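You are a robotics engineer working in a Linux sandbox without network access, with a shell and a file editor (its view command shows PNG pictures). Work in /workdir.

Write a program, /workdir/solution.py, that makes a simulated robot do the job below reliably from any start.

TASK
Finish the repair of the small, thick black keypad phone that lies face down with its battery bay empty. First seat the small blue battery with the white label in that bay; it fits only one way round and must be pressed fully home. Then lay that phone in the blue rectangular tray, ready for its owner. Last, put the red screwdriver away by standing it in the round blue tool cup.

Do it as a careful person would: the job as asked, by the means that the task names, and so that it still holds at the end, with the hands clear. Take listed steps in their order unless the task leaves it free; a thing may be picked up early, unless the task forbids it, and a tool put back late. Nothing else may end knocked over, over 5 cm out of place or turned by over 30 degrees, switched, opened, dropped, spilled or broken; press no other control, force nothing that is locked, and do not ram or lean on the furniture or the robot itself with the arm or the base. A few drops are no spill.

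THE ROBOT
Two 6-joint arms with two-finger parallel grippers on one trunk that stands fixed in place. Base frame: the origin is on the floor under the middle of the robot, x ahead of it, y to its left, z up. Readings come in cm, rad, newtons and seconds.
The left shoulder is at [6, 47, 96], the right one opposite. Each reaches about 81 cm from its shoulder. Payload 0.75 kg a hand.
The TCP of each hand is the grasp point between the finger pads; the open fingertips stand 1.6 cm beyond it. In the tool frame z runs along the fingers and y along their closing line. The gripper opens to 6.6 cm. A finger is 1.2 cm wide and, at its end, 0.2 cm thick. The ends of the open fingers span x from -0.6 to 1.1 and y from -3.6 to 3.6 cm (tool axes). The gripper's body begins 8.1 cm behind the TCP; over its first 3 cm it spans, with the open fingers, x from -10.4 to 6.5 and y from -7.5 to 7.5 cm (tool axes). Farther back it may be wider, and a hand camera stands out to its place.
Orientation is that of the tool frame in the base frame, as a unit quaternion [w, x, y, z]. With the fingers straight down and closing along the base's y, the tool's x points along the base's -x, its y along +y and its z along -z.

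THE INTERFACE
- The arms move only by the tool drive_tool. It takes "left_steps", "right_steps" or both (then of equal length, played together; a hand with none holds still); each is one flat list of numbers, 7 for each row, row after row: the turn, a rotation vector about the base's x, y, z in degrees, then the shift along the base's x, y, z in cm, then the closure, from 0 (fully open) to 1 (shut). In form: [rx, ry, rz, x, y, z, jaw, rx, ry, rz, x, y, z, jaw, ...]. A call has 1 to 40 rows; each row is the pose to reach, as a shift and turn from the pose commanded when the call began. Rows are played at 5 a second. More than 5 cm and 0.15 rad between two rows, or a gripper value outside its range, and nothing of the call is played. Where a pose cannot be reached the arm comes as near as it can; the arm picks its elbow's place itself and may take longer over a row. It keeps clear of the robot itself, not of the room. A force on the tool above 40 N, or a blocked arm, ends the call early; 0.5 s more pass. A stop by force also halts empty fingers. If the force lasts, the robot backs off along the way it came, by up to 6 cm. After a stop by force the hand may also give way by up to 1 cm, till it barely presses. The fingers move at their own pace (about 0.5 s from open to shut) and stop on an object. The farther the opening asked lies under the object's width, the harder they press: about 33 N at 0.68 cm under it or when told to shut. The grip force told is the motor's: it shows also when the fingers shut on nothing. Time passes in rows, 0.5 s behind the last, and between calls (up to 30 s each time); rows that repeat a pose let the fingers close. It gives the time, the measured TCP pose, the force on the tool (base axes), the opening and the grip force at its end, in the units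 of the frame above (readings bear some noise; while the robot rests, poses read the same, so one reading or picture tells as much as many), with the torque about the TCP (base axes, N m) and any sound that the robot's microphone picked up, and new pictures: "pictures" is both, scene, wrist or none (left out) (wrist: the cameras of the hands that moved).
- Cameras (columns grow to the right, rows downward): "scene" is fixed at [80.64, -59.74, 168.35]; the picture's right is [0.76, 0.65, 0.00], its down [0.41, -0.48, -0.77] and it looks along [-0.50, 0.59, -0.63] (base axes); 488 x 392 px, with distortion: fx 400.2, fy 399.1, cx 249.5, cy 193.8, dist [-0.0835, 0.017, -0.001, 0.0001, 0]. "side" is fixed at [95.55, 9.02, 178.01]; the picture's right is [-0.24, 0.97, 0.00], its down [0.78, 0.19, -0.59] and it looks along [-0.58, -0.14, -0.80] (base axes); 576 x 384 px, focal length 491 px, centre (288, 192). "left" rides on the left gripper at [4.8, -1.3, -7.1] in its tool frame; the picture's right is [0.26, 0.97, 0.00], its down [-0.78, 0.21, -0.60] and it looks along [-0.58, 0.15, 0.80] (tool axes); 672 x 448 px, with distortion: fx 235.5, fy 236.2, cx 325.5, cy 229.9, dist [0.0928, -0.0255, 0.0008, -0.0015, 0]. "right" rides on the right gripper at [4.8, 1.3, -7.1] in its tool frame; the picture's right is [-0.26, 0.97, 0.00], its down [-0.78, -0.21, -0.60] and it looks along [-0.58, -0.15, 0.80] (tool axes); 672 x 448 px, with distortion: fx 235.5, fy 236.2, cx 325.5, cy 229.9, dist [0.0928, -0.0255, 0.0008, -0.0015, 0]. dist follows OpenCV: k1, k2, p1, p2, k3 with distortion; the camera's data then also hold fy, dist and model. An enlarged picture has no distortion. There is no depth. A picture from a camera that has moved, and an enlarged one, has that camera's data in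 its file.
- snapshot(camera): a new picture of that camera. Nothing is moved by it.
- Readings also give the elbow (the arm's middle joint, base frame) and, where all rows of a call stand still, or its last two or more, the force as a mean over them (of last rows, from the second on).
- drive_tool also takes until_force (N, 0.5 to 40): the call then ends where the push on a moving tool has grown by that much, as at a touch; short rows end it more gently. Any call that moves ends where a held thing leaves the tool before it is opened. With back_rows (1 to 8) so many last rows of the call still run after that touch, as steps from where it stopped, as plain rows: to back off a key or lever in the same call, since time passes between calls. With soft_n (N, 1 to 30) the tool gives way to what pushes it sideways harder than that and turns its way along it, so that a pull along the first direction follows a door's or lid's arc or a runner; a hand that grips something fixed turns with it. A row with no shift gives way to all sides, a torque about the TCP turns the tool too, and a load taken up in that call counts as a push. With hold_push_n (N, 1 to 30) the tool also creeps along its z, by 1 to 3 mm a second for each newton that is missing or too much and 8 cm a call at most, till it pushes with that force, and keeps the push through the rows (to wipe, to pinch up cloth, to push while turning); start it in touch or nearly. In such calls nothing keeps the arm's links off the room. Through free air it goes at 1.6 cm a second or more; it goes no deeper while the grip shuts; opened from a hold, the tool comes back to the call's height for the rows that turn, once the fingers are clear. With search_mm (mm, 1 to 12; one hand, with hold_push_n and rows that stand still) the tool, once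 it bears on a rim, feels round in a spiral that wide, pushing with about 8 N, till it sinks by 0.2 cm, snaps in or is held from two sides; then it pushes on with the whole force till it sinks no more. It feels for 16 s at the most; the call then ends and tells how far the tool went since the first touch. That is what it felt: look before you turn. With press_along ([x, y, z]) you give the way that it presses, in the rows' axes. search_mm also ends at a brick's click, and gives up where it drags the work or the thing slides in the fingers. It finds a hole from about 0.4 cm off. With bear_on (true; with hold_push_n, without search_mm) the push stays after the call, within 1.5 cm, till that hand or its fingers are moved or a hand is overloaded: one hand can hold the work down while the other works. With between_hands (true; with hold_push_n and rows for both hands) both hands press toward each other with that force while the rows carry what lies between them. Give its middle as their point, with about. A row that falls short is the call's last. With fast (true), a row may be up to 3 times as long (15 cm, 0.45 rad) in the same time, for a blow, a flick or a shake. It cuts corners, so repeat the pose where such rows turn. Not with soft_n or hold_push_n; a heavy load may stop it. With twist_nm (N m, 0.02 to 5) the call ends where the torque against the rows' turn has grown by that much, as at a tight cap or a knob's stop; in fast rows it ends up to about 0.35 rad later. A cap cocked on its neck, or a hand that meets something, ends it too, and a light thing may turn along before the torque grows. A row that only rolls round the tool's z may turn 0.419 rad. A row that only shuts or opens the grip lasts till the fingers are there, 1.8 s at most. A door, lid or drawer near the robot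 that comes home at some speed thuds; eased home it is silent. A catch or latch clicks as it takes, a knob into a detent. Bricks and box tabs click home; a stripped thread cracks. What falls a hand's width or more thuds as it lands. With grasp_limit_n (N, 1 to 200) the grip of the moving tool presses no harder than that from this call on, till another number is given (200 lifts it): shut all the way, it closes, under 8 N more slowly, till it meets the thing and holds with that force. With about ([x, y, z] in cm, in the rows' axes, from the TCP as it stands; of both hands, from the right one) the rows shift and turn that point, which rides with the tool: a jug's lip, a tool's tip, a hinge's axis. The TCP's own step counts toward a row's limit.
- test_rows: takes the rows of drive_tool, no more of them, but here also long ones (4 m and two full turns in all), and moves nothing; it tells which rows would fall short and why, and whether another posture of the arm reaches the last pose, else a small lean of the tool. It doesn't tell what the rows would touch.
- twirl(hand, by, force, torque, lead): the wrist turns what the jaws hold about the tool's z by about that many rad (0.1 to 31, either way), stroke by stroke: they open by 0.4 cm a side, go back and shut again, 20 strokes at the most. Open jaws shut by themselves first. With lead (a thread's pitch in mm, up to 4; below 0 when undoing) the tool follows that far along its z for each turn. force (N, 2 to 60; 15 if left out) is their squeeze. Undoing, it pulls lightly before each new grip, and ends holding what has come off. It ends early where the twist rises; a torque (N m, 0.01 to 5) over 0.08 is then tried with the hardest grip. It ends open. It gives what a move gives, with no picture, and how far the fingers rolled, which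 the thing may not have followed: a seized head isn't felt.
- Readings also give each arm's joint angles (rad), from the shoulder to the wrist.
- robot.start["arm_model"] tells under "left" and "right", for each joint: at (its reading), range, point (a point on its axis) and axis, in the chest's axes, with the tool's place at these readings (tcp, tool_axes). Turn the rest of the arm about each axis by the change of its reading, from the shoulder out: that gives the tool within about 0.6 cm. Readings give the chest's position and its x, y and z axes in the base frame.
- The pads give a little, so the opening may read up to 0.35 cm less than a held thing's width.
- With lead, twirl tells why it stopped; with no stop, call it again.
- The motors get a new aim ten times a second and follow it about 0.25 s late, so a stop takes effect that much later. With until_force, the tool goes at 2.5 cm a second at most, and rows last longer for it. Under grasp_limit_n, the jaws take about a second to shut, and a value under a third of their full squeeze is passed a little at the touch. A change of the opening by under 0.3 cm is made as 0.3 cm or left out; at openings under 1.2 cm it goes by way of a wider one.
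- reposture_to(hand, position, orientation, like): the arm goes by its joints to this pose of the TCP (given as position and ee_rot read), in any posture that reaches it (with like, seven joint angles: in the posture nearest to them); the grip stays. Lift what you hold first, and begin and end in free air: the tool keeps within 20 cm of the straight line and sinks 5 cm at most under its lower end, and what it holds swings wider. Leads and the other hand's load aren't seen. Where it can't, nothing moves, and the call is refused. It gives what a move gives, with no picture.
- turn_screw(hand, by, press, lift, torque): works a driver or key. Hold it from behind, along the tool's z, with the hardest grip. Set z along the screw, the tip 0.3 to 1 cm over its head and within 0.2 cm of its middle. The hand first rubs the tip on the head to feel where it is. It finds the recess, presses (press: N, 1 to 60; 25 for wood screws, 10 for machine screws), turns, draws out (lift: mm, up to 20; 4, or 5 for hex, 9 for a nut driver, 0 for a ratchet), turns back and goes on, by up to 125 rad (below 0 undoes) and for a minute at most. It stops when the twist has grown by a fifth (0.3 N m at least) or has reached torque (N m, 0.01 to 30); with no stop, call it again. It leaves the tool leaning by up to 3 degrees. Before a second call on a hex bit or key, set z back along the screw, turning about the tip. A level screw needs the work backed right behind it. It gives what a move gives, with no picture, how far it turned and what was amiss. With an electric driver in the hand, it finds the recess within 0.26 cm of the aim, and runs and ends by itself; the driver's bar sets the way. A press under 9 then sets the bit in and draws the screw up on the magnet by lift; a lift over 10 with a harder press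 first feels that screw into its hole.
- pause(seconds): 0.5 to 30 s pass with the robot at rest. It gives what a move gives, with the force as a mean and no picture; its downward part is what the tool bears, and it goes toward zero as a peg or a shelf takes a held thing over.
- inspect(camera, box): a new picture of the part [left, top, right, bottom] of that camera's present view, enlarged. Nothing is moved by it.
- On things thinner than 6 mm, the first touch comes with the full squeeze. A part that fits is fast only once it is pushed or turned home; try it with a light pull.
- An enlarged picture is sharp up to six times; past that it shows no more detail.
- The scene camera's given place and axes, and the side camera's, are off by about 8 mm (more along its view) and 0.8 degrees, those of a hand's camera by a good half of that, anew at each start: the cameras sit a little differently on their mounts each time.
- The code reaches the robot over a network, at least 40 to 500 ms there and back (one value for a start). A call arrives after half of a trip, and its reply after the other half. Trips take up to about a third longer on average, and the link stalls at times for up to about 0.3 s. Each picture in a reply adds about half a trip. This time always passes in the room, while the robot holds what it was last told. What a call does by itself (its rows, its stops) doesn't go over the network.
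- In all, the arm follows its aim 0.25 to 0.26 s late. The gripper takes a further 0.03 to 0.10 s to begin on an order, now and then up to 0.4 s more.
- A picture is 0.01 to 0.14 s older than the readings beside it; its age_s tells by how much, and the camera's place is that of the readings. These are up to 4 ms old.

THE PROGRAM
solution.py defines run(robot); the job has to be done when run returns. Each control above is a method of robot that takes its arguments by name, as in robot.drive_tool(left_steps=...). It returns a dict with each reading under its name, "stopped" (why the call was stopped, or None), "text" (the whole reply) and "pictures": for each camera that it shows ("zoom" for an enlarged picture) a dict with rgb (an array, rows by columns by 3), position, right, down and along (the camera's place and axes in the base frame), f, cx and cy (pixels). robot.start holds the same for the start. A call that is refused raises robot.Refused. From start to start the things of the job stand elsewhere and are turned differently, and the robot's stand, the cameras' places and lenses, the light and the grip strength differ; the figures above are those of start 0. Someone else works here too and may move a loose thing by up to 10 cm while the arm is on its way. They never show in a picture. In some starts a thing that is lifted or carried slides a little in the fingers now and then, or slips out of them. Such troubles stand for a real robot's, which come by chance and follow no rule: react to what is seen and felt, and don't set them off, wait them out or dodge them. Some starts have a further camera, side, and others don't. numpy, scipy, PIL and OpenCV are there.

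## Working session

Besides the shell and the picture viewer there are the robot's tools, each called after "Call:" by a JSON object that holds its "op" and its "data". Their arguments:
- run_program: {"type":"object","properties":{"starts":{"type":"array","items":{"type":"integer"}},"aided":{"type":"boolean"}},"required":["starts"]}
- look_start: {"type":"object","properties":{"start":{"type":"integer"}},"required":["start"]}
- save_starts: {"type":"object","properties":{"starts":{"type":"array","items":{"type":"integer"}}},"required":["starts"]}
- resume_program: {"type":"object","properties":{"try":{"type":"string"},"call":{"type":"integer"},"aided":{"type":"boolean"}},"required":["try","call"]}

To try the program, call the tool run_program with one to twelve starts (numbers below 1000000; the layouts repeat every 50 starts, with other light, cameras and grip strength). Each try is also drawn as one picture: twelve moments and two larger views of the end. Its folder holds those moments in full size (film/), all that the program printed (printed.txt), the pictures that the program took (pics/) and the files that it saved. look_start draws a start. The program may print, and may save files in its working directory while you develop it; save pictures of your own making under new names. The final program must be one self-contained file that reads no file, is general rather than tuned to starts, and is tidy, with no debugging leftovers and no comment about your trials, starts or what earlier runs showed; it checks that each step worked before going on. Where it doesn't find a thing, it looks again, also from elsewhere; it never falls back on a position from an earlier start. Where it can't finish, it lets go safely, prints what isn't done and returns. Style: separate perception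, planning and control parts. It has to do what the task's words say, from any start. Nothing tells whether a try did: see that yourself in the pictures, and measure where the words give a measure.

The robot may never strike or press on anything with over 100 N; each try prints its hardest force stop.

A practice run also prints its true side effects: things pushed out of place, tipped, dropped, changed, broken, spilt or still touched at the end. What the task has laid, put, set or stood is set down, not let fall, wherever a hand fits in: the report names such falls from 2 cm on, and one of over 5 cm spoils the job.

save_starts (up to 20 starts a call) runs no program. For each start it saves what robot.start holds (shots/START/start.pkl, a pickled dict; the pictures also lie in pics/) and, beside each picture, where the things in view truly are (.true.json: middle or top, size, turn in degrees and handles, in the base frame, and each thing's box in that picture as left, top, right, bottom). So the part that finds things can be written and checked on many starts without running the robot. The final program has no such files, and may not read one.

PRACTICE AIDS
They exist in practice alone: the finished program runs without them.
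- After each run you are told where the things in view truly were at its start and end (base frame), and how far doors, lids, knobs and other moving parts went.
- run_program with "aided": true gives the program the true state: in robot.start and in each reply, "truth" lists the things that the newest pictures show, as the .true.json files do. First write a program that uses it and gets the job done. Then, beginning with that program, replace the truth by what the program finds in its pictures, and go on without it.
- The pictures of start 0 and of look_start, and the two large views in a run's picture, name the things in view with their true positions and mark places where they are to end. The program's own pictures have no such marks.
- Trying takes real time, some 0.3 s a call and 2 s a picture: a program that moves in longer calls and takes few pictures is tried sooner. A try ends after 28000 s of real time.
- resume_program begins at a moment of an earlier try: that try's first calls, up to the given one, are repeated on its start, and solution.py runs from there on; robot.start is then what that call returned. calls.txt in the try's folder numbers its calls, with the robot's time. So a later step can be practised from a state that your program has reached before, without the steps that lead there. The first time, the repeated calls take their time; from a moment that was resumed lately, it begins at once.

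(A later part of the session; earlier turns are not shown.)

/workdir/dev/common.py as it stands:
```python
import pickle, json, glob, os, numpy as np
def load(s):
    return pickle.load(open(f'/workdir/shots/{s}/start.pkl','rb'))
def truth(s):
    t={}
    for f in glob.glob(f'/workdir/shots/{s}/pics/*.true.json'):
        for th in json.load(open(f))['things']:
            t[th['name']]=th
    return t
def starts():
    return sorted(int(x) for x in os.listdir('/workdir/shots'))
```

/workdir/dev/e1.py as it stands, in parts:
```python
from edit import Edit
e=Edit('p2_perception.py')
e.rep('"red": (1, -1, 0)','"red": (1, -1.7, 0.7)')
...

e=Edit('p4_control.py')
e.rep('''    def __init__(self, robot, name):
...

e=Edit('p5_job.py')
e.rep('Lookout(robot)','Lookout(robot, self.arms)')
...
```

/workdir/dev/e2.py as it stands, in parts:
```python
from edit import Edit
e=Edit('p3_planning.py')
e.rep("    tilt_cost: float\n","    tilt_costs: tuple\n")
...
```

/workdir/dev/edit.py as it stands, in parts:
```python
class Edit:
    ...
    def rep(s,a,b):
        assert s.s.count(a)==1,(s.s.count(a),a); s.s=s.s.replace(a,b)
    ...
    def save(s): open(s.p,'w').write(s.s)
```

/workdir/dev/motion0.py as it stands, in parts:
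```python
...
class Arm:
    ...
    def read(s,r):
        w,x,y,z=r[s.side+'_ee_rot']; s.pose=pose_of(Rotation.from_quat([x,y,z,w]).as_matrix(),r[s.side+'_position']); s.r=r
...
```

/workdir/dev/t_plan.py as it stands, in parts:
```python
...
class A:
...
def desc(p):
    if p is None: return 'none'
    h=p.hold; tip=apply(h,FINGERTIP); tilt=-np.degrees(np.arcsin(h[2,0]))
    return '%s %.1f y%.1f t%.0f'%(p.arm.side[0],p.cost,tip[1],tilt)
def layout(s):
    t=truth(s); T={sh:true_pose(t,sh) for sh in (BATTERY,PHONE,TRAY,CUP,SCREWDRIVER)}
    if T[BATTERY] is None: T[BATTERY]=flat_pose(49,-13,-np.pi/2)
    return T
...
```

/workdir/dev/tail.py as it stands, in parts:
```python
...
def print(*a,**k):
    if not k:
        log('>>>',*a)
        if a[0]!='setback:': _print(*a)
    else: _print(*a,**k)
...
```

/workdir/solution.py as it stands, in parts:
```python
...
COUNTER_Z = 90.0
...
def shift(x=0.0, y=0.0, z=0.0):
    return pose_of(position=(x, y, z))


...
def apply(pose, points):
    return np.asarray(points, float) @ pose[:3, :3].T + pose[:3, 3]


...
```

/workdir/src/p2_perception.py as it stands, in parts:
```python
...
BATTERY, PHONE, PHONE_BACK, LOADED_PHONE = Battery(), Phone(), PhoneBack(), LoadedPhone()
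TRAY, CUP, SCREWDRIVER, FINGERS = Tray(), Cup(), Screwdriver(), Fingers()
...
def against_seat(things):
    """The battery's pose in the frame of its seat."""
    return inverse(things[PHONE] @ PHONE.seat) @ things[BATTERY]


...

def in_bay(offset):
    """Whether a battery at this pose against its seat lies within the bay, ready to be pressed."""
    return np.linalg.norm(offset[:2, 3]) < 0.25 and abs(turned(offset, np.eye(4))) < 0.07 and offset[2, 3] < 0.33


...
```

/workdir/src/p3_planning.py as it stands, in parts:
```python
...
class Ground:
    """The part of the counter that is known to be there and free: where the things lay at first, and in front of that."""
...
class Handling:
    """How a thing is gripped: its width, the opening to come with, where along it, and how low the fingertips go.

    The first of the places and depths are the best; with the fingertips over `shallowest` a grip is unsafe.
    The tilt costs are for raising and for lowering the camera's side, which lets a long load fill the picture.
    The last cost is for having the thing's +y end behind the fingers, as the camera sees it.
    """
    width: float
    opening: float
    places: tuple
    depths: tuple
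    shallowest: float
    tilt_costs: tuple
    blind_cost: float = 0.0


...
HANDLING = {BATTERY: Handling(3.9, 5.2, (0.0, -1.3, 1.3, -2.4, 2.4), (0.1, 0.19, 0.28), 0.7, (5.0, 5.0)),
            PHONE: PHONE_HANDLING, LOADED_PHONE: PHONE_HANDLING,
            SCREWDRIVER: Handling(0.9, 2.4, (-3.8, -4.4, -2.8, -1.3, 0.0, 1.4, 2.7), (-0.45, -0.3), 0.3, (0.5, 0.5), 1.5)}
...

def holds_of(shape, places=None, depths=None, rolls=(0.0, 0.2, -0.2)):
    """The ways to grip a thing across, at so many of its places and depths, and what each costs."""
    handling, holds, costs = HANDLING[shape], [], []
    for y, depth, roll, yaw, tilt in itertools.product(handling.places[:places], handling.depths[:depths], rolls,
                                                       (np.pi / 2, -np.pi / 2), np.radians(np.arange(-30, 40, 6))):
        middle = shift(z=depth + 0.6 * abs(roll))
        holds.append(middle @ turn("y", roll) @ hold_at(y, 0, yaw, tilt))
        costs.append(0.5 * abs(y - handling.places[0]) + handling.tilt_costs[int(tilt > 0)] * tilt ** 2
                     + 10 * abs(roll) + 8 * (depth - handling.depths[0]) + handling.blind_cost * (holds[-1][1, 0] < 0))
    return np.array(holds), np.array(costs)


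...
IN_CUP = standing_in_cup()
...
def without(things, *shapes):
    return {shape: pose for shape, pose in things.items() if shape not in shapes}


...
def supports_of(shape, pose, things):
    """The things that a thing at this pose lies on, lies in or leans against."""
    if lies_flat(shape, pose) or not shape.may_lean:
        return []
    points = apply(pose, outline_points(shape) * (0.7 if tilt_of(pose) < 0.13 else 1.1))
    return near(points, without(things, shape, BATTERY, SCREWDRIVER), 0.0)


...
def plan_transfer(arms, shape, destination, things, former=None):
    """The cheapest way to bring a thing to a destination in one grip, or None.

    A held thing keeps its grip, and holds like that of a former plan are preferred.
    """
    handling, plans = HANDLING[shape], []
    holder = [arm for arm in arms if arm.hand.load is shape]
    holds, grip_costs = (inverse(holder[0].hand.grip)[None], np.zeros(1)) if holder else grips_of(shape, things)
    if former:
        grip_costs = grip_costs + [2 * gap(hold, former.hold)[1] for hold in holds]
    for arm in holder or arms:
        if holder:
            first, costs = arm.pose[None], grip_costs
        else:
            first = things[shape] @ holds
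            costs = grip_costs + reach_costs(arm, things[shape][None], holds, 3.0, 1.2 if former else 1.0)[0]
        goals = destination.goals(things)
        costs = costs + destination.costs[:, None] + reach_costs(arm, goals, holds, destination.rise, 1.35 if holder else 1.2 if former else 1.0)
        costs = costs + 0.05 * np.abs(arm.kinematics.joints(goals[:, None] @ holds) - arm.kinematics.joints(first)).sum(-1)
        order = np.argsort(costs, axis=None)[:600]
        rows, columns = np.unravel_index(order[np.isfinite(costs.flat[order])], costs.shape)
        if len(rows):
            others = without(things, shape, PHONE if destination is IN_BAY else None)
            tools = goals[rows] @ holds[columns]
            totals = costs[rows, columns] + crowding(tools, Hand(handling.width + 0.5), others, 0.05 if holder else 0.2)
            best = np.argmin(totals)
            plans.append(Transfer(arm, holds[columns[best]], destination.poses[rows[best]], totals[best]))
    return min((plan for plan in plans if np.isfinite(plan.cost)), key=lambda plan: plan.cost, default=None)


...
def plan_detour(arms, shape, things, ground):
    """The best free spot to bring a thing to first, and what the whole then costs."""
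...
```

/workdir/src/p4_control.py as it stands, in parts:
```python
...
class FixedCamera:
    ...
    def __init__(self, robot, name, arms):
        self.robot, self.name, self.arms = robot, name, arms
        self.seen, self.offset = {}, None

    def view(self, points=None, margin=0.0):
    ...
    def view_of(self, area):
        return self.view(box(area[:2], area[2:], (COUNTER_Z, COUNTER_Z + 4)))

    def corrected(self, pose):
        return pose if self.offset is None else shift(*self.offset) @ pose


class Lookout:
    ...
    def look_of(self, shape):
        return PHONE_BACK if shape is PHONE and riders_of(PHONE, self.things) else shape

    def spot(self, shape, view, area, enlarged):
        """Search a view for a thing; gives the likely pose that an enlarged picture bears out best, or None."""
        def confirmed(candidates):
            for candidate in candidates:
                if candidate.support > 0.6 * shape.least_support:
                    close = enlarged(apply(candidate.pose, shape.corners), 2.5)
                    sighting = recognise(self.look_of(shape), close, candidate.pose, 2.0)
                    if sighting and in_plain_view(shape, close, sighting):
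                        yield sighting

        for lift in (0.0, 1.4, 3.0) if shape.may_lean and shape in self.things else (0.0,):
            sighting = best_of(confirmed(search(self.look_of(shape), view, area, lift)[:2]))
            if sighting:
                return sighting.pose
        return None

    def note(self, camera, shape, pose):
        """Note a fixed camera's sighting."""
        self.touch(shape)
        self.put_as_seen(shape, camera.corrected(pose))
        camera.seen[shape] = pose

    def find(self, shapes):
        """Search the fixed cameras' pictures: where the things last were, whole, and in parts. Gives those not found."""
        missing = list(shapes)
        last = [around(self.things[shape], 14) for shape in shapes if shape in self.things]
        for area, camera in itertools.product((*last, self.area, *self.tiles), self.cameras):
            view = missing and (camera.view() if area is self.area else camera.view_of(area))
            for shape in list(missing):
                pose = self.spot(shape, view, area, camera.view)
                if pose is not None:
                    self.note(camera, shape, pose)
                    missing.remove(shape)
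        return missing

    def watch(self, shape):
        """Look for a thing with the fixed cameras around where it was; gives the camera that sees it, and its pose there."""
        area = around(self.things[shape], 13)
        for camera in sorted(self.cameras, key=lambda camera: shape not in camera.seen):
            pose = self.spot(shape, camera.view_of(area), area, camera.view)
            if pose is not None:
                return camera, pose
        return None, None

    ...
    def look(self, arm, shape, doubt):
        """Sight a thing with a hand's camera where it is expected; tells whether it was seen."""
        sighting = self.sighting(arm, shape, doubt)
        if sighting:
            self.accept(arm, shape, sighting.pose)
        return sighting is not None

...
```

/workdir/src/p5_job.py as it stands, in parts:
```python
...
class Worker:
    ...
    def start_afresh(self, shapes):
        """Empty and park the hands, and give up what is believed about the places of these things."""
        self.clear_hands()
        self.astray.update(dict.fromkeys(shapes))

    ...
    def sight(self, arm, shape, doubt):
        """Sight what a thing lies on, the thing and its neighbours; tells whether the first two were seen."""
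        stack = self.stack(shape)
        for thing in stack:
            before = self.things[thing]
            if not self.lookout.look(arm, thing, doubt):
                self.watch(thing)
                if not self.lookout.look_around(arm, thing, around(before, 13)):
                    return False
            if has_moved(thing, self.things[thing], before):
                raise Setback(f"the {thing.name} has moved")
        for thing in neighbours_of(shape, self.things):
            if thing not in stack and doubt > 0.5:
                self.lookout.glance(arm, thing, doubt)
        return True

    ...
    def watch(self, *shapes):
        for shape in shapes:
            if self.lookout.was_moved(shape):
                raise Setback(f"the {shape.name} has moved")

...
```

```bash
cd /workdir/dev; cat t_plan.py; cat t_held2.py; cat edit.py; grep -h "PLAN screwdriver" ../runs/01[89]_*/log.txt | awk '{print $13,$14,$15}' | sort | uniq -c | head; for r in ../runs/01[89]_*; do echo $(basename $r) $(grep "PLAN screwdriver" $r/log.txt | tail -1 | cut -c12-); done
```

```text
from lib import *
from common import *
class A:
    def __init__(s,start,side): s.side=side; s.kinematics=Kinematics(start,side); s.hand=Hand()
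    def strain(s,p,slack=1.0): return s.kinematics.strain(p,slack)
def desc(p):
    if p is None: return 'none'
    h=p.hold; tip=apply(h,FINGERTIP); tilt=-np.degrees(np.arcsin(h[2,0]))
    return '%s %.1f y%.1f t%.0f'%(p.arm.side[0],p.cost,tip[1],tilt)
def layout(s):
    t=truth(s); T={sh:true_pose(t,sh) for sh in (BATTERY,PHONE,TRAY,CUP,SCREWDRIVER)}
    if T[BATTERY] is None: T[BATTERY]=flat_pose(49,-13,-np.pi/2)
    return T
if __name__=='__main__':
  d=load(0); arms=[A(d,x) for x in ('left','right')]
  for s in range(int(sys.argv[1]),int(sys.argv[2])):
    T=layout(s); t0=time.time()
    ground=Ground(T)
    out='%d: '%s
    direct=onward_cost(arms,PHONE,T); spot,c=plan_detour(arms,PHONE,T,ground)
    out+='direct %.1f detour %.1f '%(direct,c)
    if c+1<direct:
        out+='[%s to (%.0f,%.0f,%.0f)] '%(desc(plan_transfer(arms,PHONE,on_counter(spot),T)),*spot[:2,3],np.degrees(yaw_of(spot))); T[PHONE]=spot
    out+='bat[%s] pho[%s] '%(desc(plan_transfer(arms,BATTERY,IN_BAY,T)),desc(plan_transfer(arms,PHONE,IN_TRAY,T)))
    T=without(T,PHONE,BATTERY)
    direct=onward_cost(arms,SCREWDRIVER,T); spot,c=plan_detour(arms,SCREWDRIVER,T,ground)
    out+='| direct %.1f detour %.1f '%(direct,c)
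    if c+1.5<direct:
        out+='[%s to (%.0f,%.0f,%.0f)] '%(desc(plan_transfer(arms,SCREWDRIVER,on_counter(spot),T)),*spot[:2,3],np.degrees(yaw_of(spot))); T[SCREWDRIVER]=spot
    p=plan_transfer(arms,SCREWDRIVER,IN_CUP,T)
    out+='scr[%s]'%desc(p)
    if p: out+=' tool %.0f'%np.degrees(np.arccos(-(p.goal@p.hold)[2,2]))
    print(out,'%.0fs'%(time.time()-t0),flush=True)
from t_held import *
import lib
for n,v,g,tool,op,plan in cases(sys.argv[1],sys.argv[2]):
    sh={'scr':SCREWDRIVER,'bat':BATTERY}.get(plan.split()[0][:3]) or (LOADED_PHONE if 'with' in plan else PHONE)
    key=re.search(r'tilt -?\d+',plan).group(0)+plan.split('cam')[1][:3]
    pivot=apply(inverse(g)@tool,FINGERTIP)*(0,1,0); t0=time.time()
    s=recognise_held(sh,v,g,pivot)
    old=loadv(glob.glob('/workdir/runs/'+n+'*')[0])[1][0][1]
    def desc(p):
        d=inverse(g@shift(*pivot))@p@shift(*pivot); return np.r_[d[:3,3],np.degrees(rotation_vector(d))[[0,2]]]
    if s is None: print(n,key,'NONE',desc(old)); continue
    if sh is SCREWDRIVER and (abs(desc(s.pose)[3])>5 or abs(desc(s.pose)[1])>0.35) or sh is not SCREWDRIVER and (gap(s.pose,old)[0]>0.06 or gap(s.pose,old)[1]>0.015): print(n,key,'%.2f %.2f'%(s.support,s.seen),desc(s.pose),'old',desc(old),'%.1fs'%(time.time()-t0))
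class Edit:
    def __init__(s,p): s.p='/workdir/src/'+p; s.s=open(s.p).read()
    def rep(s,a,b):
        assert s.s.count(a)==1,(s.s.count(a),a); s.s=s.s.replace(a,b)
    def span(s,a,b,new):
        i=s.s.index(a); j=len(s.s) if b is None else s.s.index(b,i+1); s.s=s.s[:i]+new+s.s[j:]
    def save(s): open(s.p,'w').write(s.s)
     15 -0 cam +1
     12 -0 cam -1
      1 -11 cam +1
      3 -12 cam +1
     79 0 cam +1
      8 0 cam -1
      5 11 cam +1
      5 11 cam -1
      3 12 cam +1
018_start14 PLAN screwdriver left cost 1.4 y -3.8 tilt 18 roll -0 cam -1 goal tilt 65
018_start17 PLAN screwdriver left cost 1.6 y -4.4 tilt 0 roll -0 cam +1 goal tilt 76
018_start21 PLAN screwdriver left cost 1.6 y -4.4 tilt -6 roll -12 cam +1 goal tilt 77
018_start22 PLAN screwdriver left cost 1.9 y -3.8 tilt -12 roll 0 cam +1 goal tilt 78
018_start27 PLAN screwdriver left cost 1.6 y -4.4 tilt 0 roll 0 cam +1 goal tilt 76
018_start31 PLAN screwdriver left cost 3.1 y -2.7 tilt -24 roll 0 cam +1 goal tilt 66
018_start33 PLAN screwdriver right cost 3.9 y -4.4 tilt -12 roll 0 cam +1 goal tilt 92
018_start36 PLAN screwdriver left cost 2.5 y -4.4 tilt 6 roll 0 cam +1 goal tilt 89
018_start40 PLAN screwdriver left cost 1.8 y -4.4 tilt 0 roll 12 cam +1 goal tilt 83
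018_start47 PLAN screwdriver left cost 1.7 y -3.8 tilt -6 roll 0 cam +1 goal tilt 70
018_start49 PLAN screwdriver right cost 1.5 y -3.8 tilt -18 roll 0 cam +1 goal tilt 72
018_start9 PLAN screwdriver left cost 1.3 y -3.8 tilt -18 roll 0 cam +1 goal tilt 65
019_start18 PLAN screwdriver left cost 1.5 y -3.8 tilt -12 roll 0 cam +1 goal tilt 71
019_start19 PLAN screwdriver left cost 1.4 y -3.8 tilt 18 roll -0 cam -1 goal tilt 65
019_start20 PLAN screwdriver left cost 1.2 y -3.8 tilt 24 roll -0 cam -1 goal tilt 59
019_start23 PLAN screwdriver left cost 1.2 y -3.8 tilt -24 roll -0 cam +1 goal tilt 59
019_start24 PLAN screwdriver left cost 2.6 y -3.8 tilt 6 roll -0 cam +1 goal tilt 82
019_start25 PLAN screwdriver left cost 1.2 y -3.7 tilt -30 roll -0 cam +1 goal tilt 53
019_start26 PLAN screwdriver left cost 1.4 y -3.8 tilt -18 roll 0 cam +1 goal tilt 65
019_start28 PLAN screwdriver left cost 1.3 y -4.5 tilt -6 roll 0 cam +1 goal tilt 77
019_start29 PLAN screwdriver left cost 1.4 y -3.6 tilt 18 roll -0 cam -1 goal tilt 65
019_start30 PLAN screwdriver left cost 1.4 y -3.8 tilt 18 roll 11 cam -1 goal tilt 65
019_start32 PLAN screwdriver left cost 1.3 y -3.9 tilt -18 roll 0 cam +1 goal tilt 65
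019_start34 PLAN screwdriver left cost 1.3 y -4.4 tilt -6 roll -0 cam +1 goal tilt 77
```

```bash
cd /workdir/dev; cat > t_cam.py <<'E'
from t_plan import *
d=load(0); arms=[A(d,x) for x in ('left','right')]
for s in range(int(sys.argv[1]),int(sys.argv[2])):
    T=layout(s); ground=Ground(T); T=without(T,PHONE,BATTERY); out='%d'%s
    for bc in (0,50):
        HANDLING[SCREWDRIVER].blind_cost=bc
        p=plan_transfer(arms,SCREWDRIVER,IN_CUP,T); out+=' | '+desc(p)+(' cam%+d'%np.sign(p.hold[1,0]) if p else '')
    if p is None or p.cost>4.5:
        HANDLING[SCREWDRIVER].blind_cost=5
        spot,c=plan_detour(arms,SCREWDRIVER,T,ground); out+=' detour %.1f'%c
    print(out,flush=True)
E
(python3 t_cam.py 0 25 > a.txt &  python3 t_cam.py 25 50 > b.txt; wait); cat a.txt b.txt
```

```text
0 | l 1.8 y-3.8 t-18 cam+1 | l 1.8 y-3.8 t-18 cam+1
1 | r 4.0 y-3.8 t6 cam+1 | r 4.0 y-3.8 t6 cam+1
2 | l 5.1 y-4.4 t18 cam+1 | l 5.1 y-4.4 t18 cam+1 detour 2.5
3 | l 1.6 y-3.8 t-18 cam+1 | l 1.6 y-3.8 t-18 cam+1
4 | l 8.1 y-3.8 t12 cam+1 | l 6.8 y-4.4 t12 cam+1 detour inf
5 | l 1.9 y-3.8 t-12 cam+1 | l 1.9 y-3.8 t-12 cam+1
6 | l 4.1 y-3.8 t6 cam+1 | l 4.1 y-3.8 t6 cam+1
7 | l 3.0 y-4.4 t-30 cam+1 | l 3.0 y-4.4 t-30 cam+1
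8 | l 1.7 y-3.8 t-18 cam+1 | l 1.7 y-3.8 t-18 cam+1
9 | l 6.4 y-4.4 t12 cam+1 | l 6.4 y-4.4 t12 cam+1 detour 6.7
10 | l 1.8 y-3.8 t24 cam-1 | l 1.9 y-3.8 t-24 cam+1
11 | l 4.9 y-3.8 t12 cam+1 | l 3.8 y-4.4 t12 cam+1
12 | none | none detour 3.9
13 | l 3.2 y-4.4 t0 cam+1 | l 3.2 y-4.4 t0 cam+1
14 | l 1.8 y-3.8 t18 cam-1 | l 1.8 y-3.8 t-18 cam+1
15 | none | l 4.8 y-4.4 t0 cam+1 detour 2.8
16 | l 2.4 y-3.8 t18 cam-1 | l 2.4 y-3.8 t-18 cam+1
17 | l 3.3 y-3.8 t6 cam+1 | l 3.3 y-3.8 t6 cam+1
18 | l 1.9 y-3.8 t18 cam-1 | l 1.9 y-3.8 t-18 cam+1
19 | l 2.3 y-3.8 t18 cam-1 | l 2.3 y-3.8 t-18 cam+1
20 | l 1.6 y-3.8 t24 cam-1 | l 2.1 y-3.8 t-12 cam+1
21 | l 4.7 y-4.4 t-12 cam+1 | l 4.7 y-4.4 t-12 cam+1 detour 4.1
22 | none | none detour 3.9
23 | l 1.6 y-3.8 t-24 cam+1 | l 1.6 y-3.8 t-24 cam+1
24 | l 3.1 y-3.8 t6 cam+1 | l 3.1 y-3.8 t6 cam+1
25 | l 2.5 y-4.4 t36 cam-1 | l 2.5 y-4.4 t-30 cam+1
26 | l 1.7 y-3.8 t-18 cam+1 | l 1.7 y-3.8 t-18 cam+1
27 | l 2.6 y-4.4 t0 cam+1 | l 2.6 y-4.4 t0 cam+1
28 | l 2.1 y-4.4 t-6 cam+1 | l 2.1 y-4.4 t-6 cam+1
29 | l 2.1 y-3.8 t-12 cam+1 | l 2.1 y-3.8 t-12 cam+1
30 | l 3.8 y-3.8 t30 cam-1 | l 3.8 y-3.8 t-24 cam+1
31 | l 6.0 y-2.8 t-24 cam+1 | l 6.0 y-2.8 t-24 cam+1 detour 6.2
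32 | l 2.2 y-3.8 t-18 cam+1 | l 2.2 y-3.8 t-18 cam+1
33 | r 7.5 y-4.4 t6 cam+1 | r 7.5 y-4.4 t6 cam+1 detour 5.0
34 | l 2.0 y-4.4 t-6 cam+1 | l 2.0 y-4.4 t-6 cam+1
35 | none | none detour 3.3
36 | l 3.4 y-3.8 t6 cam+1 | l 3.4 y-3.8 t6 cam+1
37 | none | none detour 5.1
38 | none | l 5.4 y-4.4 t18 cam+1 detour 2.4
39 | l 1.7 y-3.8 t-18 cam+1 | l 1.7 y-3.8 t-18 cam+1
40 | l 5.7 y-4.4 t0 cam+1 | l 5.7 y-4.4 t0 cam+1 detour 5.5
41 | l 3.1 y-4.4 t6 cam+1 | l 3.1 y-4.4 t6 cam+1
42 | none | none detour 3.3
43 | l 2.3 y-4.4 t-12 cam+1 | l 2.3 y-4.4 t-12 cam+1
44 | l 2.5 y-4.4 t0 cam+1 | l 2.5 y-4.4 t0 cam+1
45 | r 3.9 y-4.4 t36 cam-1 | r 4.2 y-4.4 t-30 cam+1
46 | l 1.7 y-3.8 t-18 cam+1 | l 1.7 y-3.8 t-18 cam+1
47 | l 3.3 y-3.8 t0 cam+1 | l 3.3 y-3.8 t0 cam+1
48 | l 1.8 y-3.8 t-24 cam+1 | l 1.8 y-3.8 t-24 cam+1
49 | r 1.7 y-3.8 t-18 cam+1 | r 1.7 y-3.8 t-18 cam+1
```

```bash
cd /workdir/dev; cat > e.py <<'E'
from edit import Edit
e=Edit('p2_perception.py')
e.rep('''def in_bay(offset):''','''def covers_plate(offset):
    """Whether a battery at this pose against its seat may hide the plate that the phone is known by."""
    return apply(PHONE.seat @ offset, BATTERY.corners)[:, 1].max() > 2.4


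def in_bay(offset):''')
e.save()
e=Edit('p3_planning.py')
e.rep('''    The last cost is for having the thing's +y end behind the fingers, as the camera sees it.
''','''    The last cost is for a blind hold.
''')
e.rep('''def holds_of(shape,''','''def is_blind(holds):
    """Whether a hold has the thing's +y end behind the fingers, as the hand's camera sees it."""
    return holds[..., 1, 0] < 0


def holds_of(shape,''')
e.rep("handling.blind_cost * (holds[-1][1, 0] < 0))","handling.blind_cost * is_blind(holds[-1]))")
e.rep('''    A held thing keeps its grip, and holds like that of a former plan are preferred.
''','''    A held thing keeps its grip, and holds like that of a former plan are preferred. What goes into the cup has to be in sight.
''')
e.rep('''    if former:
        grip_costs =''','''    if destination is IN_CUP:
        grip_costs = np.where(is_blind(holds), np.inf, grip_costs)
    if former:
        grip_costs =''')
e.save()
e=Edit('p4_control.py')
e.rep('''        self.seen, self.offset = {}, None
''','''        self.eye = np.array(robot.start["pictures"][name]["position"])
        self.seen, self.offset = {}, None
''')
e.rep('''    def corrected(self, pose):''','''    def grounded(self, shape, pose):
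        """A sighting slid along its ray to the counter, since the ray is known better than the distance."""
        ray = pose[:3, 3] - self.eye
        return shift(*ray * (COUNTER_Z + shape.rest_height - pose[2, 3]) / ray[2]) @ pose

    def corrected(self, pose):''')
e.rep('''    def spot(self, shape, view, area, enlarged):''','''    def is_masked(self, shape):
        """Whether a thing may not be recognised for what lies on it."""
        return self.look_of(shape) is PHONE_BACK and BATTERY in self.things and covers_plate(against_seat(self.things))

    def spot(self, shape, view, area, enlarged):''')
e.rep('''    def note(self, camera, shape, pose):''','''    def locate(self, camera, shape, view, area):
        """Search a fixed camera's view for a thing; gives its pose, or None."""
        pose = self.spot(shape, view, area, camera.view)
        if pose is None or supports_of(shape, camera.corrected(pose), self.things):
            return pose
        return camera.grounded(shape, pose)

    def note(self, camera, shape, pose):''')
e.rep('''                pose = self.spot(shape, view, area, camera.view)
                if pose is not None:
                    self.note(''','''                pose = self.locate(camera, shape, view, area)
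                if pose is not None:
                    self.note(''')
e.rep("pose = self.spot(shape, camera.view_of(area), area, camera.view)","pose = self.locate(camera, shape, camera.view_of(area), area)")
e.save()
e=Edit('p5_job.py')
e.rep("self.astray.update(dict.fromkeys(shapes))","self.astray.update({shape: None for shape in shapes if not self.lookout.is_masked(shape)})")
e.rep('''            if not self.lookout.look(arm, thing, doubt):
                self.watch(thing)''','''            if not self.lookout.look(arm, thing, doubt) and (thing is shape or not self.lookout.is_masked(thing)):
                self.watch(thing)''')
e.save()
E
python3 e.py; cd ..; cat dev/build.sh; dev/build.sh dev/tail.py; python3 -c "import ast;ast.parse(open('solution.py').read())"; grep -n "look_of" src/*.py
```

```text
#!/bin/sh
# usage: build.sh [extra dev files]
cd /workdir; cat src/p*.py "$@" > solution.py; python -m py_compile solution.py
src/p4_control.py:245:    def look_of(self, shape):
src/p4_control.py:250:        return self.look_of(shape) is PHONE_BACK and BATTERY in self.things and covers_plate(against_seat(self.things))
src/p4_control.py:258:                    sighting = recognise(self.look_of(shape), close, candidate.pose, 2.0)
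src/p4_control.py:263:            sighting = best_of(confirmed(search(self.look_of(shape), view, area, lift)[:2]))
src/p4_control.py:316:        return recognise(self.look_of(shape), self.covered(arm.view(apply(guess, shape.corners), doubt + 0.4), arm, shape), guess, doubt)
src/p5_job.py:96:            shown = {self.lookout.look_of(thing): self.things[thing] for thing in self.stack(shape)}
```

```bash
cd /workdir; sed -i 's/ and BATTERY in self.things and covers_plate/ and covers_plate/' src/p4_control.py; dev/build.sh dev/tail.py; cp -r src dev/bak/src_020
```

```text
(no output)
```

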